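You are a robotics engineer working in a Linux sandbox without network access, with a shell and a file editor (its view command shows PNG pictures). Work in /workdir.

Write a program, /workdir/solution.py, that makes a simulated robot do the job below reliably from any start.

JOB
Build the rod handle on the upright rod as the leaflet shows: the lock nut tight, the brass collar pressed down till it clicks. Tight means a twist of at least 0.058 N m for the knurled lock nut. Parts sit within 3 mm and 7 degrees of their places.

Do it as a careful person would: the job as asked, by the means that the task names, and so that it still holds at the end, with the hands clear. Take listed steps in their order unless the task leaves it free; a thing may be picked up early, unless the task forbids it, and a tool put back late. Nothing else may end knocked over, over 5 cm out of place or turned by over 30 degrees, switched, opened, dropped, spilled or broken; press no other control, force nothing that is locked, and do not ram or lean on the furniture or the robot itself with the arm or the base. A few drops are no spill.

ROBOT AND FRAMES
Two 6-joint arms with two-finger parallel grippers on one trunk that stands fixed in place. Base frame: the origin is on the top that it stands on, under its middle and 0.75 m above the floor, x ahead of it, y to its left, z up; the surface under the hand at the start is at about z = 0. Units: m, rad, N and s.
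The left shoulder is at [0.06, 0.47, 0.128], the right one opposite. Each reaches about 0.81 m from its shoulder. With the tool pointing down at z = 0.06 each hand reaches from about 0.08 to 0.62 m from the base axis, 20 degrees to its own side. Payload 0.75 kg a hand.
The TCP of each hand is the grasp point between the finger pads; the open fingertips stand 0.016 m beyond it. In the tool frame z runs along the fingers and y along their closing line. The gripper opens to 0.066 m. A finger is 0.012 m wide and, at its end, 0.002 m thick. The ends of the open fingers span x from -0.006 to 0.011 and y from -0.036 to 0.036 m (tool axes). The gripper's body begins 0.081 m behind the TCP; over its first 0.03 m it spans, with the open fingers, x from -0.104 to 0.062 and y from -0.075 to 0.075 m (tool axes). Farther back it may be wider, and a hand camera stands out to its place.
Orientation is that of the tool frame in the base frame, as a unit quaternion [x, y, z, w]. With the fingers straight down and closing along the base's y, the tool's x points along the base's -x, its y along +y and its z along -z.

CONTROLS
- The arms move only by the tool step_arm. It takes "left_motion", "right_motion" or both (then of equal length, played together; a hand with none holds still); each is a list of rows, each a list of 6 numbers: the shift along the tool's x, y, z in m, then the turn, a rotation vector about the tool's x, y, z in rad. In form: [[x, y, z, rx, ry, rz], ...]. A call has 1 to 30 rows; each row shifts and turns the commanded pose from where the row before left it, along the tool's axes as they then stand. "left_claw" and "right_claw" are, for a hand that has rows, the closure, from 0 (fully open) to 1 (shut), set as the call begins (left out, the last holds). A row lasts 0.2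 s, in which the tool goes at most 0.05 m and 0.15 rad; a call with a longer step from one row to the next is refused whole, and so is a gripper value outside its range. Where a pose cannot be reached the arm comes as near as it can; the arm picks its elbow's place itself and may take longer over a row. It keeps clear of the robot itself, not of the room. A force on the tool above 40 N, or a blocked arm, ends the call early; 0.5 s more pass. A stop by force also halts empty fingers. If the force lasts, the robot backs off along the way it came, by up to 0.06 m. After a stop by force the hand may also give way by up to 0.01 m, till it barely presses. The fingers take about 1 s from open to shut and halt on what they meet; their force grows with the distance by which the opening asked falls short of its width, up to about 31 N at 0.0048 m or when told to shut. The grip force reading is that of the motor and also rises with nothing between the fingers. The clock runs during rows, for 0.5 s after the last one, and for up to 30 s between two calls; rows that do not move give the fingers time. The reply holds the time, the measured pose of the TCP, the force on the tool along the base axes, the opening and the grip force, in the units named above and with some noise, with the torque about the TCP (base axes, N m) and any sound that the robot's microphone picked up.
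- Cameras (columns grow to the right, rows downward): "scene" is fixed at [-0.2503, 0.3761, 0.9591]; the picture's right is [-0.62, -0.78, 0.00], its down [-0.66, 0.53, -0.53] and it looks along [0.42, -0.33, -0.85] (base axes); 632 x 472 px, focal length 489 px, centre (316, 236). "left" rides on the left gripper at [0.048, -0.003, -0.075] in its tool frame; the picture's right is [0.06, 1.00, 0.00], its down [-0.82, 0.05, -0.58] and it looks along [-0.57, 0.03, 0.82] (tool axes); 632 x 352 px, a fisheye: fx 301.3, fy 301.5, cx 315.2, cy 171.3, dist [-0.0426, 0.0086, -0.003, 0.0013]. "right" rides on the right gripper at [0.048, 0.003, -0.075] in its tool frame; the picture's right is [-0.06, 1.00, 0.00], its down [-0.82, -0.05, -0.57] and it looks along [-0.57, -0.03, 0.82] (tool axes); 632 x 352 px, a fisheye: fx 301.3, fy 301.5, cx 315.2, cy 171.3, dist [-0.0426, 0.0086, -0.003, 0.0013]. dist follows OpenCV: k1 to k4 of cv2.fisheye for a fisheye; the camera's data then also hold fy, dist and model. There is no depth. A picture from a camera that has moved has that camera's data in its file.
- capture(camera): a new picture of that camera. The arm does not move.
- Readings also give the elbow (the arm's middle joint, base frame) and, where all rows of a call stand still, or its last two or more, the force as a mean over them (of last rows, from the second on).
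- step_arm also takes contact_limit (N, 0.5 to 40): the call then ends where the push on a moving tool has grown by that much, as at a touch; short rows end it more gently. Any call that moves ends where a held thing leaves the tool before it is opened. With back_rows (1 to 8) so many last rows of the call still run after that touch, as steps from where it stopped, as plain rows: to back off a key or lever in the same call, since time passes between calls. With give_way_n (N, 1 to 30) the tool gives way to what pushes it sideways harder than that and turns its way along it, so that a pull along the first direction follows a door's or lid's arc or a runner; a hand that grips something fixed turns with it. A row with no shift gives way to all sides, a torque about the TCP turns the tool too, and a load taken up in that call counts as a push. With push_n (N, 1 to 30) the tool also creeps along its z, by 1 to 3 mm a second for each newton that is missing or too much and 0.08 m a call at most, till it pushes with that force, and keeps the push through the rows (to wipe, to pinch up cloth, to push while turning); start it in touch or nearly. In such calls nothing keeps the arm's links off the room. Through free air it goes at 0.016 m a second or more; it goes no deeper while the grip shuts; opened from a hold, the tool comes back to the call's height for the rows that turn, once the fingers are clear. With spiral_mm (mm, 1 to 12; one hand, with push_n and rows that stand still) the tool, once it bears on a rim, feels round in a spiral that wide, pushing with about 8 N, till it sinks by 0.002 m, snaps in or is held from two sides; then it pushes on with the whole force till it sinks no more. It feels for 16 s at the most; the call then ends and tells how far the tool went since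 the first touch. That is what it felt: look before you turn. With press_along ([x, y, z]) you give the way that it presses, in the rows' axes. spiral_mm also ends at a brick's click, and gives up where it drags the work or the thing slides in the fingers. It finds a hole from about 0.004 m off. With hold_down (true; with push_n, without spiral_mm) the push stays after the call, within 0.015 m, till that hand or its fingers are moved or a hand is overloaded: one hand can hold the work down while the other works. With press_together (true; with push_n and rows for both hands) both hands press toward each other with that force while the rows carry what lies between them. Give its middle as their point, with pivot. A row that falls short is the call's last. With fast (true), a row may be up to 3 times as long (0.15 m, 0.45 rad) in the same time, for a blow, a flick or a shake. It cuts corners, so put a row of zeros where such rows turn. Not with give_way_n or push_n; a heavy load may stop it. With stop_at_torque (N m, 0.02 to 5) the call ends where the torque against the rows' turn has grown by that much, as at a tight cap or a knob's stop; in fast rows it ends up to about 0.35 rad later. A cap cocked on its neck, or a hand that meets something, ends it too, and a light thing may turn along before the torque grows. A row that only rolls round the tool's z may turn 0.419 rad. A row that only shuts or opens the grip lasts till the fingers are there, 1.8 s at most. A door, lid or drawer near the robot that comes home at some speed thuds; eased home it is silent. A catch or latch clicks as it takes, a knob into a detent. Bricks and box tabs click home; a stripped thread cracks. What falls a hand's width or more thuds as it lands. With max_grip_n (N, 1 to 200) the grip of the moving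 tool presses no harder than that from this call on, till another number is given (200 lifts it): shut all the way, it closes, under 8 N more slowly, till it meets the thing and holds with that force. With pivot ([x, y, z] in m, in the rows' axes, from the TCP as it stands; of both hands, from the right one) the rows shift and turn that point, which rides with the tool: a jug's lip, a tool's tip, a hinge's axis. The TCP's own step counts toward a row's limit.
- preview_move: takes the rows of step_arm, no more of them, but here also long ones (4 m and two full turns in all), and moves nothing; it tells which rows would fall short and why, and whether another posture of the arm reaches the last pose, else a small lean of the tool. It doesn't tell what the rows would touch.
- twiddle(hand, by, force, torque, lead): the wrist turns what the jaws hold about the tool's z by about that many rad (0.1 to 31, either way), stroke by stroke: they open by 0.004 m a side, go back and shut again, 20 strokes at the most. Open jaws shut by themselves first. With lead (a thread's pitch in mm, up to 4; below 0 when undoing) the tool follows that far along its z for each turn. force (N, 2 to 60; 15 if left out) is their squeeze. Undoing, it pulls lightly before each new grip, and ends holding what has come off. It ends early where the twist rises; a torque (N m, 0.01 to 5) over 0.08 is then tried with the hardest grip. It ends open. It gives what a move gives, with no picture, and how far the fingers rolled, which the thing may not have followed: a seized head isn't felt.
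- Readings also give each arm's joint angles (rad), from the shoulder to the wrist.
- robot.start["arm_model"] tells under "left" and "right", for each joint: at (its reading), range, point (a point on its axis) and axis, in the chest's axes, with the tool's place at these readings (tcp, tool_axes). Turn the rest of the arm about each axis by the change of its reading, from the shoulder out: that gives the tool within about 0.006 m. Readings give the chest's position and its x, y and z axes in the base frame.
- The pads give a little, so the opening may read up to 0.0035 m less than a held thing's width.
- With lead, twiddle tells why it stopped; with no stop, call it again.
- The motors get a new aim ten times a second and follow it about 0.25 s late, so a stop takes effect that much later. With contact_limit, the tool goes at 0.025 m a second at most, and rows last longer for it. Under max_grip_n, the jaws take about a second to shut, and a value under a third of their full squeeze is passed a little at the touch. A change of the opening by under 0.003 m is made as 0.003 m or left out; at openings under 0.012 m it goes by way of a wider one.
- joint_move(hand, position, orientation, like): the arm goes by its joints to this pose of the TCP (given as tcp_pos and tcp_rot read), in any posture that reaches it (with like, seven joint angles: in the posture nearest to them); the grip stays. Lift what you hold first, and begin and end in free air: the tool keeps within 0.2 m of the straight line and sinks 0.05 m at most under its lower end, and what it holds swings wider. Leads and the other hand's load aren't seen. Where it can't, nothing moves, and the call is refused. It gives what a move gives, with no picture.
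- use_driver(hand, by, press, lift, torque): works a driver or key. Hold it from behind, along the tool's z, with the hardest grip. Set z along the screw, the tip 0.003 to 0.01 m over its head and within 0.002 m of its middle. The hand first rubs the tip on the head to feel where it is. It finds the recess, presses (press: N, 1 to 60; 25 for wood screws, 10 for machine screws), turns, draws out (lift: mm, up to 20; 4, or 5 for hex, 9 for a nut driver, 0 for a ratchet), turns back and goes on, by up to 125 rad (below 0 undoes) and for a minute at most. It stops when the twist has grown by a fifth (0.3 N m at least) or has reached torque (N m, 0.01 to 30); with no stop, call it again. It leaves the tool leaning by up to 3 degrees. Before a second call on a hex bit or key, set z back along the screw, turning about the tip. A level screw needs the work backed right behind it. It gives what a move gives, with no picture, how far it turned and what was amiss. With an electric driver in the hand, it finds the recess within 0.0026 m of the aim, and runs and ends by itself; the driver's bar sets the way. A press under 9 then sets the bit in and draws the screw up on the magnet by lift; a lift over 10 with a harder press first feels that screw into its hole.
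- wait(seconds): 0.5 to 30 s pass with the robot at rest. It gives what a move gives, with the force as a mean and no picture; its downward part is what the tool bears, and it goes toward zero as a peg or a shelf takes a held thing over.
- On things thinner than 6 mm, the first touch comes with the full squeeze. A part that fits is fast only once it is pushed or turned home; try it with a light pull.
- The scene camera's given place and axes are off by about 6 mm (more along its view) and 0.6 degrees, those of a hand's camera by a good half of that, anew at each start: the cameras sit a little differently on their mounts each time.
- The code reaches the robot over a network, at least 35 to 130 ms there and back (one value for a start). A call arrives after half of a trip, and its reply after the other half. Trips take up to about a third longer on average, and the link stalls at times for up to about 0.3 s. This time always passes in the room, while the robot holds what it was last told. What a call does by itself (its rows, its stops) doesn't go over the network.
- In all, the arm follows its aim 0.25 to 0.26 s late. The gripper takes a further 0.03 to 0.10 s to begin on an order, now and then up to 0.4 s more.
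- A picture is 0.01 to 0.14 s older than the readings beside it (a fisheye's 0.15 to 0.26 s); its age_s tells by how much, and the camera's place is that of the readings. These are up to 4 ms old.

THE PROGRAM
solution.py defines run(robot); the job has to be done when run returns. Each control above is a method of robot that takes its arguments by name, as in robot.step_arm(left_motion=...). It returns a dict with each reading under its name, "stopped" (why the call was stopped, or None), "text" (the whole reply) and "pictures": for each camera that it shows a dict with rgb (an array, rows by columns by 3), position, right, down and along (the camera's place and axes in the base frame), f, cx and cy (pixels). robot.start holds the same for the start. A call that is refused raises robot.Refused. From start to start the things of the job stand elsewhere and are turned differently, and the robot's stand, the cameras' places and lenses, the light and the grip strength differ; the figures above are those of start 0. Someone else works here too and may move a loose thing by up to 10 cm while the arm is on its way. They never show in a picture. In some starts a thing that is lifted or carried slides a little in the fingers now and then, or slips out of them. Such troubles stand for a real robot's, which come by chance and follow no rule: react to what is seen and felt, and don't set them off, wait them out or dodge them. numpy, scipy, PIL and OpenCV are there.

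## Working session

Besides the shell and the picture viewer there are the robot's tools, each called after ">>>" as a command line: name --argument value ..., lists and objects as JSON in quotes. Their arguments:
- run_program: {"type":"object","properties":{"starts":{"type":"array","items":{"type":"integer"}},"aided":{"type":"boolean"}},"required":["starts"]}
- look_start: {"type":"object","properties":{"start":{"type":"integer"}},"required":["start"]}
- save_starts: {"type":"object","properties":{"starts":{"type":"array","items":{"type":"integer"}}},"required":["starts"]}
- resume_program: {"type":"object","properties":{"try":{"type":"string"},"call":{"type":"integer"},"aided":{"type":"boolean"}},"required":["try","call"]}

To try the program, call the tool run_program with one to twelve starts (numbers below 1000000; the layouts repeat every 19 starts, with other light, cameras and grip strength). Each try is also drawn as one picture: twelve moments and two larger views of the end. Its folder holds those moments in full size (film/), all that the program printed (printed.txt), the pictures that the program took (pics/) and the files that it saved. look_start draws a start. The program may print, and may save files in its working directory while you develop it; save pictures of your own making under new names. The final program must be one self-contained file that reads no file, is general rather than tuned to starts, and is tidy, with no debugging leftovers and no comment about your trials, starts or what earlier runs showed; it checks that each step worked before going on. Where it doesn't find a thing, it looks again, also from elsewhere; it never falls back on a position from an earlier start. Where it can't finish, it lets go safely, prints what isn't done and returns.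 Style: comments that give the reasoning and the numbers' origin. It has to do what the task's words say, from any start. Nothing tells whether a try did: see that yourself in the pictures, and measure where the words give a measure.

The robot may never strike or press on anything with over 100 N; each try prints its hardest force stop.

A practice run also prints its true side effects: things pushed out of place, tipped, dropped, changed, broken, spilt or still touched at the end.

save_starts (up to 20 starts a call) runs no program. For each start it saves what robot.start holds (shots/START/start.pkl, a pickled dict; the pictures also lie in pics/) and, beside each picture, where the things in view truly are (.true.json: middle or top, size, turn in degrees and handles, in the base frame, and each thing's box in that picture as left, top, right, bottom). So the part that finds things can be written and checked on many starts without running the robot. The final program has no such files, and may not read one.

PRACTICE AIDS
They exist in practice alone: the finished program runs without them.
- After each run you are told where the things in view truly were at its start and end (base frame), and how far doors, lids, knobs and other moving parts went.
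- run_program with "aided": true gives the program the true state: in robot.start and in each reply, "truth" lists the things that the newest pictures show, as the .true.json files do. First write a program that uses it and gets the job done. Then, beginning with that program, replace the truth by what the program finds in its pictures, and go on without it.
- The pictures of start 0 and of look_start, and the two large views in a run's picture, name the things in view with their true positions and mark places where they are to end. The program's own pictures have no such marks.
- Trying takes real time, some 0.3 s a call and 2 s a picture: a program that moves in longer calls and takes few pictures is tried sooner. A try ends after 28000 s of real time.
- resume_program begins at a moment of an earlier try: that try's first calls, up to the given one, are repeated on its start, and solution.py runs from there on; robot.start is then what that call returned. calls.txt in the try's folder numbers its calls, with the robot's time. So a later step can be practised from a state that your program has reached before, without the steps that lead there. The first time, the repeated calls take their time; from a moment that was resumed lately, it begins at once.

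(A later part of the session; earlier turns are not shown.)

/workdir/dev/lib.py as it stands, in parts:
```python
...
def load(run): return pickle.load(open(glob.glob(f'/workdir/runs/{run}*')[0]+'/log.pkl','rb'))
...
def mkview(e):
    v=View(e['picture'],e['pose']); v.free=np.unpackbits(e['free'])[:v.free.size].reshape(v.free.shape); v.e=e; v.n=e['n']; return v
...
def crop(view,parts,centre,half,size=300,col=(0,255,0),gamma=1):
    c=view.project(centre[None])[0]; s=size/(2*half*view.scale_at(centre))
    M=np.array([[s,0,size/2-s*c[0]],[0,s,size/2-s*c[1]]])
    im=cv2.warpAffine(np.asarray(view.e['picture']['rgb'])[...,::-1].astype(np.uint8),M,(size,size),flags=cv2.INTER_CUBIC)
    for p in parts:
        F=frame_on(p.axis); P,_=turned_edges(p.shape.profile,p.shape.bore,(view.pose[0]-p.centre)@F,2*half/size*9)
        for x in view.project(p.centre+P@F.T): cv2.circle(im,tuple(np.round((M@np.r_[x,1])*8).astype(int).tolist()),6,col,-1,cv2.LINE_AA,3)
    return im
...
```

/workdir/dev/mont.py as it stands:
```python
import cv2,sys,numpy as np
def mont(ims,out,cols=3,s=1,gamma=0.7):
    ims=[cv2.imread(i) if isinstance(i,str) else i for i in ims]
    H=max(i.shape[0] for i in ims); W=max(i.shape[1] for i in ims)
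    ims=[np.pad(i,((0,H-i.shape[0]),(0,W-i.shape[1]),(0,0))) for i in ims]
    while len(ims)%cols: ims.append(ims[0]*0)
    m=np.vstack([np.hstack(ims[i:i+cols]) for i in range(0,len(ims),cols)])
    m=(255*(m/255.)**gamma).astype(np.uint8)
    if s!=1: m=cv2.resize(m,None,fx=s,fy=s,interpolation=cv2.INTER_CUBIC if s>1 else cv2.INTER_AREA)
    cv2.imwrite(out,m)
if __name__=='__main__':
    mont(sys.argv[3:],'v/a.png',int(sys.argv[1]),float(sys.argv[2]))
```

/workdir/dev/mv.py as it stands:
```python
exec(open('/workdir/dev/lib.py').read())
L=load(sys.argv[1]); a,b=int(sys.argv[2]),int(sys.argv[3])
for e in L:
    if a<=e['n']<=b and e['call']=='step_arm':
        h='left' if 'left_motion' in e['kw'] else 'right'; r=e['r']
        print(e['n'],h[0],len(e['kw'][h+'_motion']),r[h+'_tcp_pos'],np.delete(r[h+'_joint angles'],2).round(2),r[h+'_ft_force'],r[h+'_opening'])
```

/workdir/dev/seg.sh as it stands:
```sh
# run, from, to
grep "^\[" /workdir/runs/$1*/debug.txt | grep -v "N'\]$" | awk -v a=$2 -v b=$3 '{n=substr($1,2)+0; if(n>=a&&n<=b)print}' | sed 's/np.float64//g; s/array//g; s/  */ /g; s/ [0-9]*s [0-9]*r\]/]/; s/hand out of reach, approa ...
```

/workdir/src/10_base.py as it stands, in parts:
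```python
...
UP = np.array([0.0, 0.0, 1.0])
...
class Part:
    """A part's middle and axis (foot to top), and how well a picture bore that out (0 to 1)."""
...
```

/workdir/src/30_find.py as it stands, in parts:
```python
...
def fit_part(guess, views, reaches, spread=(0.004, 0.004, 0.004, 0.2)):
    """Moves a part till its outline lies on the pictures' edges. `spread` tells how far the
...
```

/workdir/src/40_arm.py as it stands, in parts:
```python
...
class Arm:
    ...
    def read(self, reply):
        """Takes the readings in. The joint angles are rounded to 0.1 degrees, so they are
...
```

```bash
cd /workdir && for r in 38 42 49; do echo == $r; grep -A30 TROUBLE runs/022_start$r/debug.txt | grep "TROUBLE\|Trouble:" | cut -c1-80; done; python3 dev/mv.py 022_start49 725 790 | head -40
```

```text
== 38
[379 524s 938r] TROUBLE Traceback (most recent call last):
<run_path>.Trouble: the sliding hood is no longer where it was
[524 700s 1263r] TROUBLE Traceback (most recent call last):
<run_path>.Trouble: the fingers did not get round the nut
[622 875s 1939r] TROUBLE Traceback (most recent call last):
<run_path>.Trouble: the arm did not arrive
== 42
[573 774s 1659r] TROUBLE Traceback (most recent call last):
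<run_path>.Trouble: the arm did not arrive
== 49
[624 811s 1825r] TROUBLE Traceback (most recent call last):
<run_path>.Trouble: the arm did not arrive
[626 814s 1828r] TROUBLE Traceback (most recent call last):
<run_path>.Trouble: the arm did not arrive
[631 823s 1839r] TROUBLE Traceback (most recent call last):
<run_path>.Trouble: the arm did not arrive
[633 830s 1845r] TROUBLE Traceback (most recent call last):
<run_path>.Trouble: the arm did not arrive
[635 832s 1847r] TROUBLE Traceback (most recent call last):
<run_path>.Trouble: the arm did not arrive
725 l 30 [0.2776, 0.4991, 0.3032] [ 0.08 -0.51  1.82 -0.24  1.73 -0.04] [1.2, -1.1, -7.9] 0.066
726 l 3 [0.2523, 0.4863, 0.3165] [-0.06 -0.52  1.76 -0.03  1.87  0.03] [1.1, 0.4, -6.3] 0.066
727 r 17 [0.1728, -0.1231, 0.0782] [ 0.91 -0.02  2.42  1.37  0.68  1.06] [2.6, 0.2, 6.0] 0.066
730 r 13 [0.2456, -0.099, 0.0719] [0.87 0.7  1.26 0.52 1.85 0.75] [-10.5, -11.9, 0.7] 0.066
733 r 4 [0.2102, -0.106, 0.0595] [0.87 0.48 1.66 0.65 1.47 0.86] [9.2, 10.9, -4.5] 0.032
736 r 4 [0.2093, -0.1066, 0.0405] [0.87 0.5  1.7  0.66 1.41 0.82] [0.8, 2.2, 4.2] 0.032
737 r 1 [0.2078, -0.1075, 0.0368] [0.87 0.51 1.7  0.66 1.4  0.82] [1.8, 1.8, 4.1] 0.032
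740 r 3 [0.2092, -0.1054, 0.0208] [0.87 0.55 1.7  0.66 1.38 0.8 ] [-8.4, -8.7, 3.4] 0.032
741 r 1 [0.2089, -0.1068, 0.0185] [0.87 0.55 1.7  0.66 1.37 0.79] [5.3, 3.9, 6.1] 0.032
742 r 5 [0.2083, -0.1064, 0.0181] [0.87 0.55 1.7  0.67 1.37 0.79] [3.6, 2.5, 6.6] 0.016
743 r 5 [0.2099, -0.1061, 0.059] [0.87 0.48 1.67 0.65 1.46 0.86] [0.9, 0.0, -8.5] 0.016
746 r 10 [0.2026, -0.0463, 0.2622] [ 1.01 -0.02  1.64  0.63  1.11  2.  ] [2.5, 1.5, -5.8] 0.016
749 r 2 [0.1942, -0.0347, 0.2527] [1.04 0.   1.65 0.63 1.07 2.01] [0.3, -2.3, 2.7] 0.016
752 r 4 [0.1854, -0.0098, 0.2489] [1.1  0.07 1.59 0.6  1.04 2.06] [-4.2, -11.2, -3.6] 0.016
753 r 1 [0.1846, -0.0086, 0.244] [1.1  0.07 1.59 0.6  1.04 2.05] [1.2, -0.4, 3.9] 0.016
754 r 1 [0.184, -0.0092, 0.2405] [1.1  0.08 1.61 0.62 1.03 2.03] [0.9, 1.4, 5.3] 0.016
755 r 1 [0.1846, -0.0087, 0.2357] [1.1  0.08 1.62 0.63 1.02 2.02] [0.1, 1.8, 5.3] 0.016
758 r 5 [0.1847, -0.0087, 0.2328] [1.1  0.08 1.63 0.63 1.01 2.02] [0.4, 0.7, 5.0] 0.0439
759 r 5 [0.2006, -0.0507, 0.241] [ 1.   -0.01  1.71  0.66  1.08  1.93] [6.0, 12.1, 1.3] 0.0439
760 r 8 [0.1959, -0.065, 0.2649] [ 0.81 -0.06  2.05  1.51  1.13  1.18] [0.7, 0.5, 4.5] 0.066
763 r 18 [0.2588, -0.4771, 0.3084] [-0.08 -0.49  1.77  0.05  1.86 -0.06] [2.5, 0.8, -6.7] 0.066
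764 l 18 [0.1848, 0.0616, 0.2669] [ 0.85 -0.1   2.08  1.53  1.07  1.16] [3.6, 0.1, 4.3] 0.066
767 l 8 [0.1852, 0.0091, 0.2773] [1.09 0.05 1.53 0.6  1.08 2.09] [-5.0, 11.1, -7.2] 0.0105
770 l 6 [0.1854, 0.0097, 0.2549] [1.09 0.05 1.6  0.63 1.02 2.03] [6.6, -12.9, 5.1] 0.0105
773 l 2 [0.186, 0.0093, 0.248] [1.08 0.05 1.63 0.67 1.   1.98] [0.4, -2.2, 5.9] 0.0105
774 l 1 [0.1853, 0.0103, 0.2454] [1.09 0.05 1.63 0.67 1.   1.98] [0.1, -0.1, 1.4] 0.0105
775 l 2 [0.1851, 0.0107, 0.2433] [1.09 0.06 1.64 0.66 1.   1.98] [2.8, -3.9, 10.0] 0.0109
776 l 2 [0.1851, 0.0108, 0.2431] [1.08 0.06 1.64 0.66 1.   1.98] [-2.3, 2.5, 9.1] 0.0109
777 l 2 [0.1851, 0.0109, 0.243] [1.08 0.06 1.64 0.67 1.   1.98] [-3.1, 2.6, 9.6] 0.0109
778 l 2 [0.1851, 0.0109, 0.243] [1.08 0.06 1.64 0.67 1.   1.98] [-0.1, -1.6, 14.4] 0.0109
779 l 2 [0.185, 0.0109, 0.2429] [1.08 0.06 1.64 0.67 1.   1.98] [-3.1, 1.2, 15.2] 0.0109
780 l 2 [0.185, 0.0109, 0.2428] [1.08 0.06 1.64 0.67 1.   1.98] [3.2, -5.0, 24.9] 0.0109
781 l 2 [0.1851, 0.011, 0.2416] [1.08 0.06 1.64 0.67 1.   1.98] [3.5, -4.6, 27.6] 0.0109
782 l 2 [0.1851, 0.0109, 0.2424] [1.08 0.06 1.64 0.67 1.01 1.98] [-4.2, 6.2, -5.7] 0.0109
783 l 5 [0.1854, 0.0105, 0.2435] [1.08 0.06 1.63 0.67 1.01 1.98] [1.9, 0.4, -1.0] 0.0439
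784 l 5 [0.2013, 0.0523, 0.2538] [ 0.99 -0.04  1.72  0.7   1.08  1.91] [6.8, -12.0, 2.5] 0.0439
785 l 5 [0.2015, 0.0534, 0.254] [ 0.98 -0.04  1.72  0.7   1.08  1.9 ] [6.0, -11.0, 3.0] 0.0578
786 l 14 [0.2468, 0.4729, 0.3153] [-0.04 -0.52  1.76  0.03  1.89 -0.03] [8.6, -0.1, 6.9] 0.0578
```

```bash
cd /workdir && cat src/20_view.py src/30_find.py
```

```text
# ---------------------------------------------------------------------------------------------
# Pictures, and fitting known outlines to them
# ---------------------------------------------------------------------------------------------

def sample(image, pixels):
    """The image at fractional (column, row) places."""
    grid = pixels.reshape(-1, pixels.shape[-2], 2).astype(np.float32)
    values = cv2.remap(image, grid, None, cv2.INTER_LINEAR, borderMode=cv2.BORDER_REPLICATE)
    return values.reshape(pixels.shape[:-1] + image.shape[2:])


class View:
    """A picture with its lens and its camera's pose (axes: right, down, along)."""

    def __init__(self, picture, pose):
        self.pose = pose
        self.focal = np.array([picture['f'], picture.get('fy', picture['f'])])
        self.middle = np.array([picture['cx'], picture['cy']])
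        self.fisheye = picture.get('dist')
        self.image = cv2.GaussianBlur(np.asarray(picture['rgb'], np.float32), (0, 0), 0.7)
        # In logarithms light and colour cast are mere offsets; the 12 calms the grain in the dark.
        self.log = np.log(self.image + 12)
        self.free = np.zeros(self.image.shape[:2], np.uint8)  # 0 where the view is blocked
        self.free[2:-2, 2:-2] = 1

    def _stretch(self, angle):
        return 1 + sum(k * angle ** (2 * i + 2) for i, k in enumerate(self.fisheye))

    def project(self, points, pose=None):
        position, axes = pose or self.pose
        p = (points - position) @ axes
        if self.fisheye is None:
            return p[..., :2] / p[..., 2:] * self.focal + self.middle
        angle = np.arctan2(norm(p[..., :2]), p[..., 2])[..., None]
        return unit(p[..., :2]) * angle * self._stretch(angle) * self.focal + self.middle

    def on_plane(self, pixels, height):
        """Where the pixels' rays meet a level plane."""
        x = (np.asarray(pixels, float) - self.middle) / self.focal
        radius = norm(x)[..., None]
        angle = np.arctan(radius)
        if self.fisheye is not None:
            for _ in range(6):
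                angle = radius / self._stretch(angle)
        ray = np.concatenate([unit(x) * np.sin(angle), np.cos(angle)], -1) @ self.pose[1].T
        return self.pose[0] + ray * (height - self.pose[0][2]) / np.minimum(ray[..., 2:], -1e-3)

    def scale_at(self, point):
        """Pixels per metre."""
        return self.focal[0] / norm(point - self.pose[0])

    def sees(self, pixels):
        return sample(self.free, pixels) > 0

    def silhouette(self, points, border=0):
        """A mask of the hull of the points, `border` pixels wider."""
        hull = cv2.convexHull(np.round(self.project(points)).astype(np.int32))
        mask = cv2.fillConvexPoly(np.zeros_like(self.free), hull, 1)
        return cv2.polylines(mask, [hull], True, 1, 2 * border + 1) > 0

    def across(self, points, tangents):
        """The pixels of points on edges, and the edges' normals in the picture."""
        pixels = self.project(points)
        along = self.project(points + 2e-4 * tangents) - pixels
        return pixels, unit(np.c_[-along[:, 1], along[:, 0]])

    def nearest_edges(self, pixels, normals, reach, strength=None):
        """Looks along each normal for a strong, near edge. Gives its pixel and its strength."""
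        offsets = np.arange(-reach - 0.5, reach + 0.6, 0.5)
        line = pixels[:, None] + normals[:, None] * offsets[:, None]
        half = normals[:, None] / 2
        if strength is None:
            g = norm(sample(self.image, line + half) - sample(self.image, line - half))
        else:
            g = strength(line, half)
        peaks = g[:, 1:-1] * ((g[:, 1:-1] >= g[:, 2:]) & (g[:, 1:-1] > g[:, :-2]))
        i = np.arange(len(pixels))
        k = (peaks * np.exp(-(offsets[1:-1] / reach) ** 2)).argmax(1) + 1
        vertex = (g[i, k - 1] - g[i, k + 1]) / (2 * (g[i, k - 1] + g[i, k + 1]) - 4 * g[i, k] - 1e-6)
        found = pixels + normals * (offsets[k] + 0.5 * np.clip(vertex, -1, 1))[:, None]
        return found, peaks[i, k - 1] * self.sees(found) * self.sees(pixels)


EDGE = 4.0  # grey levels per pixel; the cameras' grain stays below this


def fit_step(pixels_of, found, normals, tolerance, prior):
    """A robust least-squares step that brings model edges onto found ones.

    pixels_of(step) gives the model's pixels and prior(step) the other residuals, in standard
    deviations. Returns the step and the information that the edges alone give about it."""
    def misses(step):
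        return ((pixels_of(step) - found) * normals).sum(1) / tolerance

    zero = np.zeros(6)
    miss, pull = misses(zero), prior(zero)
    slope = np.array([misses(e) - miss for e in np.eye(6) * 1e-6]).T / 1e-6
    pull_slope = np.array([prior(e) - pull for e in np.eye(6) * 1e-6]).T / 1e-6
    step = zero
    for softness in (9, 4, 1, 1, 1):
        weighted = slope.T / (1 + (miss + slope @ step) ** 2 / softness)
        step = -np.linalg.solve(weighted @ slope + pull_slope.T @ pull_slope,
                                weighted @ miss + pull_slope.T @ pull)
    return step, weighted @ slope


def visible(profile, bore, eye, points):
    """Which points on a turned body the body itself does not hide (all in its own frame)."""
    way = points[:, None] + unit(eye - points)[:, None] * np.geomspace(4e-4, 0.1, 22)[:, None]
    radius = norm(way[..., :2])
    wall = np.interp(way[..., 2], profile[:, 0], profile[:, 1], 0, 0)
    return ~((radius < wall - 2e-5) & (radius > bore + 2e-5)).any(1)


def turned_edges(profile, bore, eye, spacing):
    """Points and tangents of the rims and flanks that an eye sees of a turned body."""
    points, tangents = [], []
    mouths = [(profile[0, 0], bore), (profile[-1, 0], bore)] if bore else []
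    for h, r in list(profile) + mouths:
        a = np.linspace(0, 2 * np.pi, max(10, int(2 * np.pi * r / spacing)), endpoint=False)
        points.append(np.c_[r * np.cos(a), r * np.sin(a), h + 0 * a])
        tangents.append(np.c_[-np.sin(a), np.cos(a), 0 * a])
    aside = norm(eye[:2]) + 1e-9
    for (h0, r0), (h1, r1) in zip(profile, profile[1:]):
        if h1 == h0:
            continue
        grazing = (r0 + (r1 - r0) / (h1 - h0) * (eye[2] - h0)) / aside
        if abs(grazing) > 0.97:
            continue
        count = max(1, int((h1 - h0) * aside / norm(eye - UP * (h0 + h1) / 2) / spacing))
        for a in np.arctan2(eye[1], eye[0]) + np.array([-1, 1]) * np.arccos(grazing):
            out = np.array([np.cos(a), np.sin(a), 0])
            low, run = out * r0 + UP * h0, out * (r1 - r0) + UP * (h1 - h0)
            points.append(low + run * (np.arange(count)[:, None] + 0.5) / count)
            tangents.append(np.tile(unit(run), (count, 1)))
    points, tangents = np.vstack(points), np.vstack(tangents)
    seen = visible(profile, bore, eye, points)
    return points[seen], tangents[seen]


def plate_edges(plate, spacing):
    """Points round the top of the board or the stand, and their outward directions."""
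    points, outward = [], []
    for axis, sign in ((0, 1), (0, -1), (1, 1), (1, -1)):
        run = np.arange(0.008 - plate[1 - axis], plate[1 - axis] - 0.007, spacing)[:, None]
        out = np.eye(3)[axis] * sign
        points.append(out * plate[axis] + np.eye(3)[1 - axis] * run + UP * plate[2])
        outward.append(np.tile(out, (len(run), 1)))
    return np.vstack(points), np.vstack(outward)


def bench_edges(view, reach, bare_from):
    """Matches of the edges of the board, its pegs, the stand and the rod: points, pixels and normals."""
    warmth = view.log[..., 0] - view.log[..., 2]
    red = view.image[..., 0]
    eye = view.pose[0]
    matches = []
    # Outward, the blue board gives way to the warmer table and the red stand to the blue board.
    for plate, spacing, sign, least in ((BOARD, 0.005, 1, 0.2), (STAND, 0.003, -1, 0.5)):
        points, outward = plate_edges(plate, spacing)
        if reach < 10:  # the flanks blur the edges that face the camera
            averted = (unit(eye - points) * outward).sum(1) < 0.05
            points, outward = points[averted], outward[averted]

        def strength(line, half):
            change = sample(warmth, line + 8 * half) - sample(warmth, line - 8 * half)
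            step = sample(red, line + half) - sample(red, line - half)
            return np.maximum(sign * step, 0) * (sign * change > least)

        pixels, normals = view.across(points, np.cross(UP, outward))
        matches.append((points, normals, *view.nearest_edges(pixels, normals, reach, strength)))
    if reach < 5:
        ring = about(2, np.arange(8) * np.pi / 4)
        points = np.vstack([peg.foot + UP * peg.shape.height + ring[..., 0] * peg.shape.radius
                            for peg in PEGS])
        pixels, normals = view.across(points, np.tile(ring[..., 1], (len(PEGS), 1)))
        found, strengths = view.nearest_edges(pixels, normals, reach)
        matches.append((points, normals, found, strengths * (view.scale_at(points) > 750)))
    if reach < 10 and bare_from < ROD_TOP - 2 * TAPER:
        rod = np.array([(bare_from, ROD_RADIUS), (ROD_TOP - TAPER, ROD_RADIUS),
                        (ROD_TOP, TIP_RADIUS)])
        points, tangents = turned_edges(rod, 0, eye, 0.0008)
        keep = (points[:, 2] > ROD_TOP - 0.04) | (np.arange(len(points)) % 3 == 0)
        keep &= points[:, 2] > bare_from + 0.002
        pixels, normals = view.across(points[keep], tangents[keep])
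        matches.append((points[keep], normals, *view.nearest_edges(pixels, normals, reach)))
    points, normals, found, strengths = (np.concatenate(m) for m in zip(*matches))
    good = strengths > EDGE
    return points[good], found[good], normals[good]


def locate_camera(view, doubt, bare_from):
    """Corrects the view's pose against the bench. `doubt` is how far off (m) it may be; its
    turn may be off by 3 rad per metre of that. Returns the edges' information and number."""
    guess = view.pose
    spread = np.repeat([doubt, 3 * doubt], 3)
    for reach in [r for r in (50, 35, 22, 12) if r < doubt * 4000] + [8, 6, 4, 2.5, 2]:
        points, found, normals = bench_edges(view, reach, bare_from)
        so_far = np.r_[view.pose[0] - guess[0], rotation_vector(view.pose[1] @ guess[1].T)]
        # Neighbouring edge points err alike, so the guess counts three times as sure as it is.
        step, information = fit_step(lambda s: view.project(points, nudged(view.pose, s)), found,
                                     normals, reach / 4, lambda s: 3 * (so_far + s) / spread)
        view.pose = nudged(view.pose, step)
    on_edge = abs(((view.project(points) - found) * normals).sum(1)) < 0.8
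    return information / 9, int(on_edge.sum())


# A finger in the hand's frame, with y counted outward from its gripping face (from the hand
# cameras' pictures; the task gives the tip's z): the corners of its blade and of its knuckle.
FINGER_BACK, FINGER_TIP_TOP = (0.0199, 0.0121, -0.0309), (0.0081, 0.0, 0.016)
FINGER_TIP_LOW, FINGER_BELLY = (-0.0022, 0.0, 0.016), (-0.0116, 0.0, -0.0409)
FINGER_BLADE = [FINGER_BACK, FINGER_TIP_TOP, FINGER_TIP_LOW, FINGER_BELLY, (-0.016, 0, -0.065),
                (0.024, 0.016, -0.045), (0.02, 0, -0.065)]
FINGER_KNUCKLE = [(0.024, 0, -0.043), (0.0305, 0, -0.05), (0.0305, 0.02, -0.05),
                  (0.02, 0.03, -0.075), (-0.016, 0, -0.065), (0, 0.02, -0.085)]


def finger_points(corners, opening, side):
    return (np.array(corners) + [0, opening / 2, 0]) * [1, side, 1]


def locate_on_hand(views, opening):
    """The camera's place in the hand's frame, from the dark outline of the open fingers.
    The views come with the camera's nominal pose in that frame."""
    points, tangents = [], []
    for side in (-1, 1):
        corners = finger_points(FINGER_BLADE[:4], opening, side)
        for a, b, count in zip(corners, corners[1:], (20, 12, 20)):
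            points.append(a + (b - a) * np.linspace(0.1, 0.9, count)[:, None])
            tangents.append(np.tile(unit(b - a) * side, (count, 1)))
    points, tangents = np.vstack(points), np.vstack(tangents)
    view = views[0]
    view.image = np.mean([v.image for v in views], axis=0)  # only the fingers stay sharp
    grey = np.log(cv2.GaussianBlur(view.image.mean(2), (0, 0), 1.3) + 15)
    normals = view.across(points, tangents)[1]
    # The mounts are off by about 3 mm along each axis; search four times that.
    shifts = np.stack(np.meshgrid(*[np.arange(-12, 13) / 1000] * 3), -1).reshape(-1, 3)
    pixels = view.project(points - shifts[:, None])
    contrast = sample(grey, pixels + 2.5 * normals) - sample(grey, pixels - 2.5 * normals)
    view.pose = (view.pose[0] + shifts[np.clip(contrast, -0.4, 0.4).mean(1).argmax()], view.pose[1])
    for reach in (4, 3, 2):
        pixels, normals = view.across(points, tangents)
        found = view.nearest_edges(pixels, normals, reach)[0]
        step = fit_step(lambda s: view.project(points, nudged(view.pose, s)), found, normals,
                        reach / 4, lambda s: s / np.repeat([0.003, 1e-5], 3))[0]
        view.pose = nudged(view.pose, step)
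    return view.pose


def find_bench(picture):
    """The bench's pose in the robot's base frame, to about 1 cm, or None."""
    axes = np.c_[picture['right'], picture['down'], picture['along']]
    view = View(picture, (np.array(picture['position']), axes))
    cell = 0.002
    x, y = np.meshgrid(np.arange(-0.05, 0.55, cell), np.arange(-0.6, 0.6, cell), indexing='ij')
    places = np.stack([x, y, 0 * x + STAND[2]], -1)
    top_down = sample(view.log, view.project(places))
    warmth = top_down[..., 0] - top_down[..., 2]
    redness = top_down[..., 0] - top_down[..., 1]
    # The stand is the rectangle of its size that is redder and warmer than what borders it.
    u, v = np.meshgrid(*[np.arange(-55, 56) * cell] * 2, indexing='ij')
    best = (0.0, None)
    for turn in np.radians(np.arange(-30, 31, 2)):
        local = np.stack([u, v, 0 * u], -1) @ about(2, turn)
        beyond = np.maximum(abs(local[..., 0]) - STAND[0], abs(local[..., 1]) - STAND[1])
        inner, outer = (beyond < 0) & (beyond > -0.02), (beyond > 0) & (beyond < 0.02)
        fit = cv2.filter2D(warmth + redness, -1, inner / inner.sum() - outer / outer.sum())
        i = np.unravel_index(fit.argmax(), fit.shape)
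        best = max(best, (fit[i], (places[i] * [1, 1, 0], about(2, turn))), key=lambda b: b[0])
    return best[1] if best[0] > 0.8 else None  # the stand scores about 2



# ---------------------------------------------------------------------------------------------
# Finding the parts
# ---------------------------------------------------------------------------------------------

def outline_matches(part, view, reach):
    """The part's edge points in free view, their normals, and the nearest edges' pixels and
    strengths."""
    frame = frame_on(part.axis)
    points, tangents = turned_edges(part.shape.profile, part.shape.bore,
                                    (view.pose[0] - part.centre) @ frame,
                                    3 / view.scale_at(part.centre))
    points = part.centre + points @ frame.T
    pixels, normals = view.across(points, tangents @ frame.T)

    def strength(line, half):
        """Only what changes across the model's edge counts, not what changes along it."""
        along = half[..., ::-1] * [1, -1]
        change = [norm(sample(view.image, line + d) - sample(view.image, line - d))
                  for d in (half, along)]
        brightness = sample(view.image, line).mean((1, 2))[:, None] + 25
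        return np.maximum(change[0] - 0.7 * change[1], 0) / brightness

    found, strengths = view.nearest_edges(pixels, normals, reach, strength)
    seen = view.sees(pixels)
    return points[seen], normals[seen], found[seen], strengths[seen]


PART_EDGE = 0.05  # relative change per pixel; the grain stays below this


def fit_part(guess, views, reaches, spread=(0.004, 0.004, 0.004, 0.2)):
    """Moves a part till its outline lies on the pictures' edges. `spread` tells how far the
    guess may be off along x, y and z and in its turn. The score is the outline's share found."""
    part, spread = guess, np.repeat(spread, [1, 1, 1, 3])
    for reach in reaches if views else ():
        matches = [outline_matches(part, view, reach) for view in views]
        normals, found, strengths = (np.concatenate([m[i] for m in matches]) for i in (1, 2, 3))
        good = strengths > PART_EDGE
        if good.sum() < 8:
            return Part(guess.kind, guess.centre, guess.axis)

        def pixels_of(step):
            turn = rotation(step[3:])
            return np.vstack([view.project((m[0] - part.centre) @ turn.T + part.centre + step[:3])
                              for view, m in zip(views, matches)])[good]

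        so_far = np.r_[part.centre - guess.centre, np.cross(guess.axis, part.axis)]
        step = fit_step(pixels_of, found[good], normals[good], reach / 4,
                        lambda s: 3 * (so_far + s) / spread)[0]
        miss = ((pixels_of(step) - found[good]) * normals[good]).sum(1)
        part = Part(part.kind, part.centre + step[:3], rotation(step[3:]) @ part.axis,
                    np.exp(-(miss / 0.9) ** 2).sum() / len(good))
    return part


def find_leaflet(views):
    """The middle of the leaflet's foot and the way that it leans back, or None. Its white sheet
    is found first by its lower edge, then by its side edges."""
    def brighter(inside, outside):
        total = count = 0
        for view in views:
            a, b, grey = view.project(inside), view.project(outside), view.log.mean(2)
            seen = view.sees(a) & view.sees(b)
            total += (np.clip(sample(grey, a) - sample(grey, b), -0.25, 0.25) * seen).sum(1)
            count += seen.sum(1)
        return total / (count + 20)

    turn, x, y = (a.ravel() for a in np.meshgrid(np.radians(np.arange(-24, 24.1, 0.75)),
                                                 np.arange(0.13, 0.36, 0.0015), (-0.22, 0.22)))
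    back, along = np.moveaxis(about(2, turn)[:, None, :, :2], -1, 0)
    line = np.c_[x, y, 0 * x][:, None] + along * np.c_[np.linspace(-0.12, 0.12, 17)]
    fit = brighter(line + 0.002 * back, line - 0.002 * back) * ~over(line, BOARD, 0.008).any(1)
    i = fit.argmax()
    if fit[i] < 0.1:  # the sheet's edge scores about 0.2
        return None
    back, along = back[i, 0], along[i, 0]
    feet = line[i, 8] + along * np.c_[np.arange(-0.2, 0.2, 0.001)]
    rise = (UP + back * np.tan(LEAFLET_LEAN)) * np.c_[np.linspace(0.005, 0.12, 32)]
    outward = along * np.c_[[1, -1] * 16]
    sides = feet[:, None] + rise + outward * LEAFLET_WIDTH / 2
    foot = feet[brighter(sides - 0.003 * outward, sides + 0.003 * outward).argmax()]
    return foot - 0.004 * back, back  # its card stands out that much before the edge seen


# Colours as logarithms against the grey table: brightness, red over green, green over blue.
# Each has its mean and its spread over many lights and angles; the metal ones glint.
COLOURS = {'rubber': ((-0.95, 0.01, -0.06), (0.25, 0.04, 0.04)),
           'pale': ((0.05, 0.12, 0.26), (0.35, 0.13, 0.11)),
           'dark': ((-0.60, 0.57, 0.22), (0.30, 0.08, 0.08)),
           'seat': ((-1.15, 0.10, -0.06), (0.35, 0.12, 0.07)),
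           'hood': ((-0.15, -0.06, -0.10), (0.50, 0.06, 0.07)),
           'nut': ((-0.50, -0.58, -0.44), (0.55, 0.19, 0.22)),
           'cone': ((0.05, 0.12, 0.26), (0.35, 0.13, 0.11)),
           'collar': ((-0.25, 0.10, 0.34), (0.40, 0.13, 0.22))}
BOARD_TO_TABLE = np.array([0.81, 0.57, 0.27])  # the same in red, green and blue


def mark_things(view, room):
    """Gives the view `colour` (as above) and `thing`: 1 where a pixel differs from the bare
    table, board or stand, -1 where it does not, and 0 where that cannot be told."""
    pixels = np.indices(view.free.shape)[::-1].transpose(1, 2, 0)
    table, board, stand = (view.on_plane(pixels, z) for z in (0, BOARD[2], STAND[2]))
    free = view.free.copy()
    for peg in PEGS:
        free[view.silhouette(peg.rims())] = 0
    for z in np.arange(STAND[2], min(ROD_TOP, view.pose[0][2] - 0.04), 0.02):
        radius = 0.017 if z < room.top else ROD_RADIUS + 0.001
        if (UP * z - view.pose[0]) @ view.pose[1][:, 2] > 0:
            free[view.silhouette(np.r_[circle(UP * z, radius), circle(UP * (z + 0.02), radius)])] = 0
    past_stand = ~over(stand, STAND, 0.002) & ~over(board, STAND, 0.002)
    sight = np.linspace(table[2::4, 2::4], view.pose[0], 14)
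    on_table = cv2.resize(room.to_furniture(sight).min(0), free.shape[::-1]) > 0.004
    on_table &= (table[..., 0] > -0.225) & (norm(table) < 0.6)  # it ends 0.235 m behind the rod
    grounds = [past_stand & on_table & ~over(board, BOARD) & ~over(table, BOARD, 0.001),
               past_stand & over(board, BOARD), over(stand, STAND)]
    grounds = [cv2.erode(ground * free, np.ones((5, 5))) > 0 for ground in grounds]
    excess, known = np.zeros_like(view.log), np.zeros_like(free)
    for ground in grounds:
        if ground.sum() > 300:
            excess[ground], known[ground] = view.log[ground] - np.median(view.log[ground], 0), 1

    def size(d):
        """Shadows change the brightness far more than the hue."""
        return np.hypot(d.mean(2) / 0.33, norm(d - d.mean(2, keepdims=True)) / 0.13)

    odd = size(excess)
    for _ in range(3):  # takes soft shadows out: they are smooth over about 12 mm
        weight = (known * np.exp(-odd ** 2))[..., None]
        smooth = cv2.GaussianBlur(np.dstack([excess * weight, weight]), (0, 0),
                                  0.012 * view.focal[0] / view.pose[0][2])
        odd = size(excess - smooth[..., :3] / (smooth[..., 3:] + 1e-4))
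    # A blurred edge lies where the difference has about half its size.
    thing = odd > np.maximum(1.2, 0.45 * cv2.dilate(odd, np.ones((5, 5))))
    # The steel hood on the table, or cork in the sun, may stand out by its edges alone.
    sharp = view.log - cv2.GaussianBlur(view.log, (0, 0), 3)
    edges = np.min([np.hypot(*[norm(g) for g in np.gradient(image, axis=(0, 1))])
                    for image in (view.log, sharp)], axis=0) > PART_EDGE
    closed = ndimage.binary_fill_holes(ndimage.binary_closing((thing | edges) & known, iterations=2))
    thing |= ndimage.binary_dilation(ndimage.binary_erosion(closed, iterations=6), iterations=4)
    view.thing = (np.where(thing, 1, -1) * known).astype(np.float32)
    white = np.median(np.r_[view.log[grounds[0]], view.log[grounds[1]] + BOARD_TO_TABLE], 0)
    view.colour = (view.log - white) @ np.array([[1 / 3, 1, 0], [1 / 3, -1, 1], [1 / 3, 0, -1]])


def resting_axes(kind, place):
    """The ways in which a part may rest there: on an end, leaning on a plate's edge, or lying."""
    axes = [UP]
    for plate in (BOARD, STAND):
        beyond = abs(place[:2]) - plate[:2]
        if abs(beyond.max()) < 0.02:
            outward = np.eye(3)[beyond.argmax()] * np.sign(place)
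            axes += [UP * np.cos(tilt) + outward * np.sin(tilt) for tilt in (0.4, 0.65)]
    turns = np.arange(0, np.pi, np.pi / (12 if kind == 'seat' else 6))
    axes += list(about(2, turns)[..., 0])
    return axes if SHAPES[kind].reversible else axes + [-axis for axis in axes]


def best_cover(kind, axis, place, views):
    """Shifts a resting part about the place till it covers the most pixels of things."""
    rims = Part(kind, 0 * UP, axis).rims()
    span = np.linspace(-1, 1, 13) * (0.03 if kind == 'seat' else 0.012)
    centres = place * [1, 1, 0] + np.stack(np.meshgrid(span, span, 0), -1).reshape(-1, 3)
    centres[:, 2] = (ground_height(centres[:, None] + rims) - rims[:, 2]).max(1)
    cover = 0
    for view in views:
        middle = centres[len(centres) // 2]
        inside = np.argwhere(view.silhouette(middle + rims))[:, ::-1] - view.project(middle)
        if len(inside):
            some = inside[np.linspace(0, len(inside) - 1, 250).astype(int)]
            cover += sample(view.thing, view.project(centres)[:, None] + some).mean(1) * len(inside)
    return Part(kind, centres[np.argmax(cover)], axis, np.max(cover))


def likeness(part, views):
    """How well a fitted part explains the pictures: by its outline on edges, by things inside
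    and bare ground round it, and by its colour. True parts get over 1.3, shadows under 1."""
    inside, rim, colours = [], [], []
    for view in views:
        mask = view.silhouette(part.rims())
        wider = view.silhouette(part.rims(), int(0.004 * view.scale_at(part.centre)) + 1)
        inside.append(view.thing[mask])
        rim.append(view.thing[wider & ~mask])
        near_end = part.axis * np.sign((view.pose[0] - part.centre) @ part.axis)
        mouth = circle(part.centre + near_end * part.shape.height / 2, part.shape.bore, part.axis)
        colours.append(view.colour[mask & ~view.silhouette(mouth) & (view.thing != 0)])
    inside, rim, colours = (np.concatenate(a) for a in (inside, rim, colours))
    if len(colours) < 40:
        return -1.0
    overlap = (inside > 0).sum() / ((inside != 0).sum() + (rim > 0).sum() + (inside == 0).sum() / 5)
    mean, spread = COLOURS[part.kind]
    strange = norm((np.median(colours, 0) - mean) / spread)
    upright = abs(part.axis[2]) if part.shape.reversible else part.axis[2]
    unusual = upright < (-0.5 if part.kind == 'seat' else 0.5)
    return part.score + overlap - 0.15 * max(strange - 1.5, 0) - 0.12 * unusual


def recognise(place, views, kinds):
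    """The part that best explains the thing seen at the place, with its likeness as score."""
    ring = circle(place, 0.02)
    worth = [view.sees(view.project(ring)).mean() ** 2 * view.scale_at(place) for view in views]
    views = [views[i] for i in np.argsort(worth)[::-1][:4] if worth[i] > 0.4 * max(worth)]
    guesses = []
    for kind in kinds:
        covers = [best_cover(kind, axis, place, views) for axis in resting_axes(kind, place)]
        guesses += covers[:1] + sorted(covers[1:], key=lambda p: -p.score)[:3]
    most = max(guess.score for guess in guesses)
    best = Part(guesses[0].kind, place, UP, -1.0)
    for guess in guesses:
        guess.score, share = 0.0, guess.score / max(most, 1)
        if share > 0.4 and likeness(guess, views) > 0.25:
            # Most parts stand level, so a tilt has to fit clearly better to be believed.
            for tilt, bonus in ((0.2, 0), (1e-4, 0.05))[:1 + int(abs(guess.axis[2]))]:
                part = fit_part(guess, views, (6, 4, 3, 2, 2), (0.004, 0.004, 0.002, tilt))
                part.score = likeness(part, views) + bonus
                best = max(best, part, key=lambda p: p.score)
    return best


def find_parts(views, kinds, middle, half_sizes):
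    """The parts within a rectangle, in views whose things are marked."""
    x, y = (middle[i] + np.arange(-half_sizes[i], half_sizes[i], 0.002) for i in (0, 1))
    places = np.stack(np.meshgrid(x, y, 0.0), -1)[:, :, 0]
    places[..., 2] = ground_height(places) + 0.008
    pixels = [view.project(places) for view in views]
    tried, parts = np.zeros(places.shape[:2], bool), []
    while True:
        votes = np.array([sample(view.thing, p) for view, p in zip(views, pixels)])
        share = (ndimage.gaussian_filter(np.maximum(votes, 0).sum(0), 3)
                 / (ndimage.gaussian_filter(abs(votes).sum(0), 3) + 0.25)) * ~tried
        if share.max() < 0.4:  # the collar, the smallest part, reaches about 0.6
            return parts
        place = places[np.unravel_index(share.argmax(), share.shape)]
        tried |= norm(places - place) < 0.012
        part = recognise(place, views, kinds)
        if part.score > 1.1:
            parts.append(part)
            for view in views:
                view.thing[view.silhouette(part.rims(), 2)] = 0
```

```bash
cd /workdir && python3 dev/mv.py 022_start49 612 640; sh dev/seg.sh 022_start49 612 640 160; echo; python3 dev/mv.py 022_start42 566 576;  python3 dev/mv.py 022_start38 612 624; cat dev/d4.py dev/lib.py
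```

```text
612 l 1 [0.1848, 0.0086, 0.2461] [1.09 0.05 1.64 0.67 0.98 1.99] [6.8, -13.5, 3.9] 0.0279
613 l 1 [0.1851, 0.0094, 0.2424] [1.09 0.05 1.66 0.68 0.97 1.96] [0.0, -2.1, 6.4] 0.0279
614 l 1 [0.1846, 0.0093, 0.2379] [1.09 0.05 1.66 0.68 0.96 1.96] [2.7, -1.7, 6.0] 0.0279
615 l 1 [0.1847, 0.0088, 0.2336] [1.09 0.06 1.68 0.69 0.95 1.95] [1.5, -1.6, 5.9] 0.0279
618 l 6 [0.1839, 0.0084, 0.1909] [1.09 0.09 1.78 0.78 0.86 1.82] [0.3, -0.3, 6.6] 0.0279
619 l 5 [0.1861, 0.0085, 0.1897] [1.08 0.09 1.78 0.78 0.85 1.81] [-1.6, 0.1, 3.0] 0.0439
620 l 5 [0.1987, 0.0509, 0.2] [ 0.99 -0.01  1.87  0.8   0.93  1.75] [6.0, -11.0, 0.7] 0.0439
621 l 8 [0.1973, 0.0665, 0.227] [ 0.81 -0.02  2.16  1.63  1.1   0.95] [1.4, -2.1, 4.8] 0.066
624 l 11 [0.0279, 0.3522, 0.1812] [ 0.8  -1.28  2.6   0.55  1.57  1.97] [3.9, -2.5, 5.5] 0.066
625 l 5 [0.0281, 0.3536, 0.1798] [ 0.81 -1.29  2.6   0.55  1.57  1.97] [3.8, -2.7, 4.9] 0.066
626 l 2 [0.0347, 0.3537, 0.1823] [ 0.54 -1.26  2.6   0.61  1.7   1.72] [-5.1, 4.0, -9.0] 0.066
627 l 5 [0.0344, 0.3536, 0.183] [ 0.54 -1.26  2.59  0.61  1.7   1.72] [-4.3, 4.5, -7.9] 0.066
628 l 2 [0.0318, 0.3525, 0.1785] [ 0.66 -1.25  2.6   0.58  1.64  1.83] [-4.1, 4.8, 4.6] 0.066
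631 l 22 [0.0419, 0.2713, 0.077] [ 1.6   0.29  2.04  0.06  1.76 -0.03] [-0.1, 10.3, 0.5] 0.066
632 l 5 [0.0421, 0.2709, 0.0765] [ 1.6   0.29  2.04  0.06  1.76 -0.03] [1.2, 9.6, -0.1] 0.066
633 l 22 [0.0297, 0.3502, 0.1787] [ 0.81 -1.27  2.61  0.55  1.56  1.94] [3.7, -1.9, 6.6] 0.066
634 l 5 [0.0302, 0.3503, 0.1783] [ 0.81 -1.27  2.61  0.55  1.55  1.94] [0.8, -4.7, 5.1] 0.066
635 l 2 [0.0335, 0.353, 0.1809] [ 0.52 -1.26  2.6   0.62  1.71  1.7 ] [-6.7, 3.1, -9.6] 0.066
636 l 5 [0.0333, 0.353, 0.1813] [ 0.52 -1.26  2.6   0.62  1.71  1.7 ] [-4.8, 3.9, -7.4] 0.066
637 l 2 [0.0333, 0.3523, 0.1789] [ 0.66 -1.24  2.6   0.58  1.64  1.82] [-7.2, 2.5, -8.6] 0.066
640 l 22 [0.0379, 0.2728, 0.0755] [ 1.62  0.28  2.04  0.06  1.75 -0.02] [-0.1, 10.8, 1.2] 0.066
[612] foot [ 0.2 -0. 236.3] [6.8, -13.5, 3.9]
[613] foot [ 0.6 0.7 232.7] [0.0, -2.1, 6.4]
[614] foot [ 0.1 0.7 228.1] [2.7, -1.7, 6.0]
[615] foot [ 0.3 0.2 223.8] [1.5, -1.6, 5.9]
[617] look left matches 171 corr [ 0.1 -0. -0. ] [-0.03 -0.02 0.03]
[617] measure moved 0.0 lean 46 op 27.9 dark [ -0.2 0.3 229.4] tilt 0.3 score 0.72 err [0.8 0.3 0.4] true tilt 1 yaw 106.0
[618] foot [ 0.2 -0.1 180.7] [0.3, -0.3, 6.6]
[623] look left matches 281 corr [ 0.7 0. -0.5] [0.03 0.06 0.02]
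[623] on rod [(0.76, -1), (0.75, -1), (0.74, -1), (0.26, 13), (0.26, 12), (0.2, 8), (0.18, 6), (0.16, 20)]
[623] STACK dark ((-0.9), (0.76)) [('dark', ([ -1., 0., 184.]), 0, [0.177, 0.19])]
[623] CHECKPOINT 13 ('dark', (0.17750000000000002))
[623] plan pale [-0.164 0.3154 0.0073] ('left', (-1.9), ([-0.04, 0.71, -0.71]), ([1.7, 0.3, 2.3, 0.1, 1.4, 0. ]))
[624] TROUBLE Traceback (most recent call last):
[625] plan pale [-0.164 0.3154 0.0073] ('left', (-1.9), ([-0.04, 0.71, -0.71]), ([1.7, 0.3, 2.3, 0.1, 1.4, 0. ]))
[626] TROUBLE Traceback (most recent call last):
[627] plan pale [-0.164 0.3154 0.0073] ('left', (-1.9), ([-0.04, 0.71, -0.71]), ([1.7, 0.3, 2.3, 0.1, 1.4, 0. ]))
[630] look left matches 85 corr [-0. 0.4 -0.4] [ 0.1 -0.01 0.01]
[631] TROUBLE Traceback (most recent call last):
[632] plan pale [-0.164 0.3154 0.0073] ('left', (-1.9), ([-0.04, 0.71, -0.71]), ([1.7, 0.3, 2.3, 0.1, 1.4, 0. ]))
[633] TROUBLE Traceback (most recent call last):
[634] plan pale [-0.164 0.3154 0.0073] ('left', (-1.9), ([-0.04, 0.71, -0.71]), ([1.7, 0.3, 2.3, 0.1, 1.4, 0. ]))
[635] TROUBLE Traceback (most recent call last):
[636] plan pale [-0.164 0.3154 0.0073] ('left', (-1.9), ([-0.04, 0.71, -0.71]), ([1.7, 0.3, 2.3, 0.1, 1.4, 0. ]))
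[639] look left matches 80 corr [-0.2 0. -0.3] [ 0.03 0.03 -0.01]

566 r 6 [0.1937, -0.1366, 0.2079] [ 1.18  0.    1.64  0.02  1.5  -0.73] [5.3, 14.1, 4.4] 0.0542
567 l 19 [0.2538, 0.4758, 0.3121] [-0.08 -0.51  1.77  0.05  1.87 -0.06] [1.5, -0.5, -8.3] 0.0439
568 r 26 [0.2118, -0.1663, 0.2159] [ 0.5  -0.19  2.41  1.55  1.3   0.95] [10.3, 5.6, -2.5] 0.066
571 r 18 [0.2614, -0.4706, 0.3134] [-0.03 -0.49  1.75  0.02  1.86 -0.03] [2.6, 2.0, -8.1] 0.066
572 l 30 [0.1043, 0.1408, 0.1254] [ 1.67 -0.3   2.39 -0.69  0.64 -1.7 ] [-0.7, -0.9, 6.2] 0.066
573 l 5 [-0.0014, 0.1435, 0.0918] [ 1.95 -0.25  2.49 -0.86  0.44 -1.94] [-2.1, -1.4, 6.5] 0.066
574 l 5 [-0.0022, 0.1441, 0.0912] [ 1.96 -0.25  2.49 -0.86  0.44 -1.94] [0.1, -1.3, 6.3] 0.066
575 l 2 [0.0121, 0.1461, 0.0846] [ 1.88 -0.25  2.49 -0.7   0.41 -2.1 ] [-2.4, -1.1, 5.4] 0.066
612 l 2 [0.1811, -0.0033, 0.1838] [ 1.32  0.45  1.09 -0.01  1.58 -0.59] [-0.6, -4.4, 2.5] 0.0401
613 r 5 [0.162, -0.0031, 0.1246] [0.99 0.34 2.1  1.86 1.09 0.67] [0.3, 0.0, -0.5] 0.0442
614 r 5 [0.178, -0.0436, 0.1388] [0.88 0.25 2.19 1.78 1.16 0.68] [5.6, 9.9, -6.9] 0.0442
615 l 5 [0.1818, -0.0034, 0.1836] [ 1.32  0.45  1.09 -0.02  1.58 -0.6 ] [2.9, -7.4, 5.0] 0.054
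616 l 4 [0.1817, -0.004, 0.209] [ 1.32  0.46  0.98 -0.01  1.67 -0.6 ] [-5.9, 19.9, -8.3] 0.054
617 l 6 [0.1976, 0.039, 0.2035] [ 1.26  0.32  1.23 -0.01  1.58 -0.65] [5.9, -19.9, 5.2] 0.054
618 r 17 [0.2544, -0.4779, 0.3139] [-0.07 -0.51  1.76  0.03  1.87 -0.04] [2.0, -0.1, -7.3] 0.0442
619 l 26 [0.2023, 0.0637, 0.2082] [ 0.83 -0.    2.21  1.7   1.04  0.94] [8.4, -10.2, -3.1] 0.066
622 l 11 [0.0352, 0.3112, 0.1765] [ 1.27 -1.15  2.62  0.4   1.17  2.37] [2.3, -6.4, 5.5] 0.066
623 l 5 [0.0353, 0.3125, 0.1754] [ 1.27 -1.16  2.62  0.4   1.17  2.37] [1.6, -8.2, 4.1] 0.066
624 l 2 [0.0362, 0.3145, 0.1769] [ 1.18 -1.15  2.61  0.45  1.22  2.28] [-5.3, 5.9, -8.7] 0.066
exec(open('/workdir/dev/lib.py').read())
ims=[]
for run,n,kind,z in (('019_start19',131,'collar',0.229),('019_start23',109,'collar',0.2275),('019_start31',108,'collar',0.2275),('019_start31',111,'collar',0.2275)):
    e=[e for e in load(run) if e['call']=='view' and e['n']==n][0]; v=mkview(e)
    ims.append(crop(v,[Part(kind,UP*z,UP)],UP*z,0.015,400))
L=load('017_start9')
for x in L:
    if x['call']=='fit' and x['part'][0]=='cone':
        v=mkview([e for e in L if e['call']=='view' and e['n']==x['n']][0]); p=Part(*x['part']); ims.append(crop(v,[p],p.centre,0.022,400))
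mont(ims,'v/a.png',4,1,0.6)
import pickle,sys,glob,os,json
exec(''.join(open(f).read() for f in sorted(glob.glob('/workdir/src/[1-5]*.py'))))
np.set_printoptions(suppress=True, linewidth=200, precision=4)
sys.path.insert(0,'/workdir/dev')
from mont import mont
class Fake:
    def __init__(s,start): s.start=start
def load(run): return pickle.load(open(glob.glob(f'/workdir/runs/{run}*')[0]+'/log.pkl','rb'))
def start(n): return pickle.load(open(f'/workdir/shots/{n}/start.pkl','rb'))
NAMES={s.name:k for k,s in SHAPES.items()}
Y0={12:0.05,5:-0.05,14:-0.05,4:-.1,10:-.1,13:-.1,16:-.1,17:-.1}
def mkview(e):
    v=View(e['picture'],e['pose']); v.free=np.unpackbits(e['free'])[:v.free.size].reshape(v.free.shape); v.e=e; v.n=e['n']; return v
def true_parts(truth,y0):
    out=[]
    for t in truth:
        if t['name'] in NAMES:
            c=np.array(t['centre'])-[0.183,y0,0]; tl=np.radians(t['tilt']); d=np.array([np.sign(c[0]),0,0]) if abs(c[0])-0.12>abs(c[1])-0.29 else np.array([0,np.sign(c[1]),0])
            p=Part(NAMES[t['name']],c,UP*np.cos(tl)+d*np.sin(tl)); p.t=t; out.append(p)
    return out
def crop(view,parts,centre,half,size=300,col=(0,255,0),gamma=1):
    c=view.project(centre[None])[0]; s=size/(2*half*view.scale_at(centre))
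    M=np.array([[s,0,size/2-s*c[0]],[0,s,size/2-s*c[1]]])
    im=cv2.warpAffine(np.asarray(view.e['picture']['rgb'])[...,::-1].astype(np.uint8),M,(size,size),flags=cv2.INTER_CUBIC)
    for p in parts:
        F=frame_on(p.axis); P,_=turned_edges(p.shape.profile,p.shape.bore,(view.pose[0]-p.centre)@F,2*half/size*9)
        for x in view.project(p.centre+P@F.T): cv2.circle(im,tuple(np.round((M@np.r_[x,1])*8).astype(int).tolist()),6,col,-1,cv2.LINE_AA,3)
    return im
RUNS15=[19,20,23,24,27,29,31,32,33,34,35,36]
def survey(n,run='015'):
    L=load(f'{run}_start{n}'); V=[mkview(e) for e in L if e['call']=='view']
    tr={}
    if run=='015':
        for v in V: locate_camera(v,0.003,FLANGE_TOP)
    for v in V:
        for t in v.e['truth'] or []: tr.setdefault((t['name'],round(t['centre'][0]/0.004),round(t['centre'][1]/0.004)),t)
    T=[]
    for t in tr.values():
        if not any(u['name']==t['name'] and norm(np.subtract(u['centre'],t['centre']))<0.008 for u in T): T.append(t)
    return V,T,Y0.get(n%19,0)
def true_leaflet(T,y0):
    t=[t for t in T if t['name']=='leaflet'][0]; a=np.radians(t['yaw']+90); b=np.array([np.cos(a),np.sin(a),0])
    return np.array(t['centre'])*[1,1,0]-[0.183,y0,0]-0.097*b,b
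```

```bash
cd /workdir && cat > dev/d6.py <<'EOF'
exec(open('/workdir/dev/lib.py').read())
out=[]
for run in sorted(glob.glob('runs/02[012]_*')):
    L=load(os.path.basename(run))
    V={e['n']:e for e in L if e['call']=='view'}
    for x in L:
        if x['call']=='onrod' and x['n'] in V:
            e=dict(V[x['n']]); e.update(kind=x['kind'],foot=x['foot'],run=run); out.append(e)
    if run.endswith('022_start48'):
        e=dict(V[734]); e.update(kind='cone',foot=0.2029,run=run); out.append(e)
pickle.dump(out,open('dev/onrod.pkl','wb'))
ims=[]
for e in out:
    if e['kind']=='cone':
        v=mkview(e); p=fit_part(Part('cone',UP*(e['foot']+0.01),UP),[v],(4,3,2),(0.002,0.002,0.003,0.01)); print(e['run'],e['n'],p.centre,p.score)
        ims.append(crop(v,[p],p.centre,0.024,400))
mont(ims[:6],'v/a.png',3,1,1)
EOF
rm -f v/a.png; python3 dev/d6.py; cat dev/mont.py
```

```text
runs/022_start38 762 [0.0002 0.0007 0.2133] 0.5134273492115337
runs/022_start42 714 [-0.0001  0.0011  0.213 ] 0.4494780118073049
runs/022_start43 787 [0.0003 0.     0.2135] 0.40961075391960966
runs/022_start43 796 [0.0003 0.0005 0.2132] 0.4107351469950811
runs/022_start48 734 [-0.0003  0.0007  0.2129] 0.40928791534185605
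runs/022_start49 724 [ 0.0003 -0.0005  0.2137] 0.4267924820337575
runs/022_start50 769 [ 0.0001 -0.0005  0.2138] 0.4579771266715935
import cv2,sys,numpy as np
def mont(ims,out,cols=3,s=1,gamma=0.7):
    ims=[cv2.imread(i) if isinstance(i,str) else i for i in ims]
    H=max(i.shape[0] for i in ims); W=max(i.shape[1] for i in ims)
    ims=[np.pad(i,((0,H-i.shape[0]),(0,W-i.shape[1]),(0,0))) for i in ims]
    while len(ims)%cols: ims.append(ims[0]*0)
    m=np.vstack([np.hstack(ims[i:i+cols]) for i in range(0,len(ims),cols)])
    m=(255*(m/255.)**gamma).astype(np.uint8)
    if s!=1: m=cv2.resize(m,None,fx=s,fy=s,interpolation=cv2.INTER_CUBIC if s>1 else cv2.INTER_AREA)
    cv2.imwrite(out,m)
if __name__=='__main__':
    mont(sys.argv[3:],'v/a.png',int(sys.argv[1]),float(sys.argv[2]))
```

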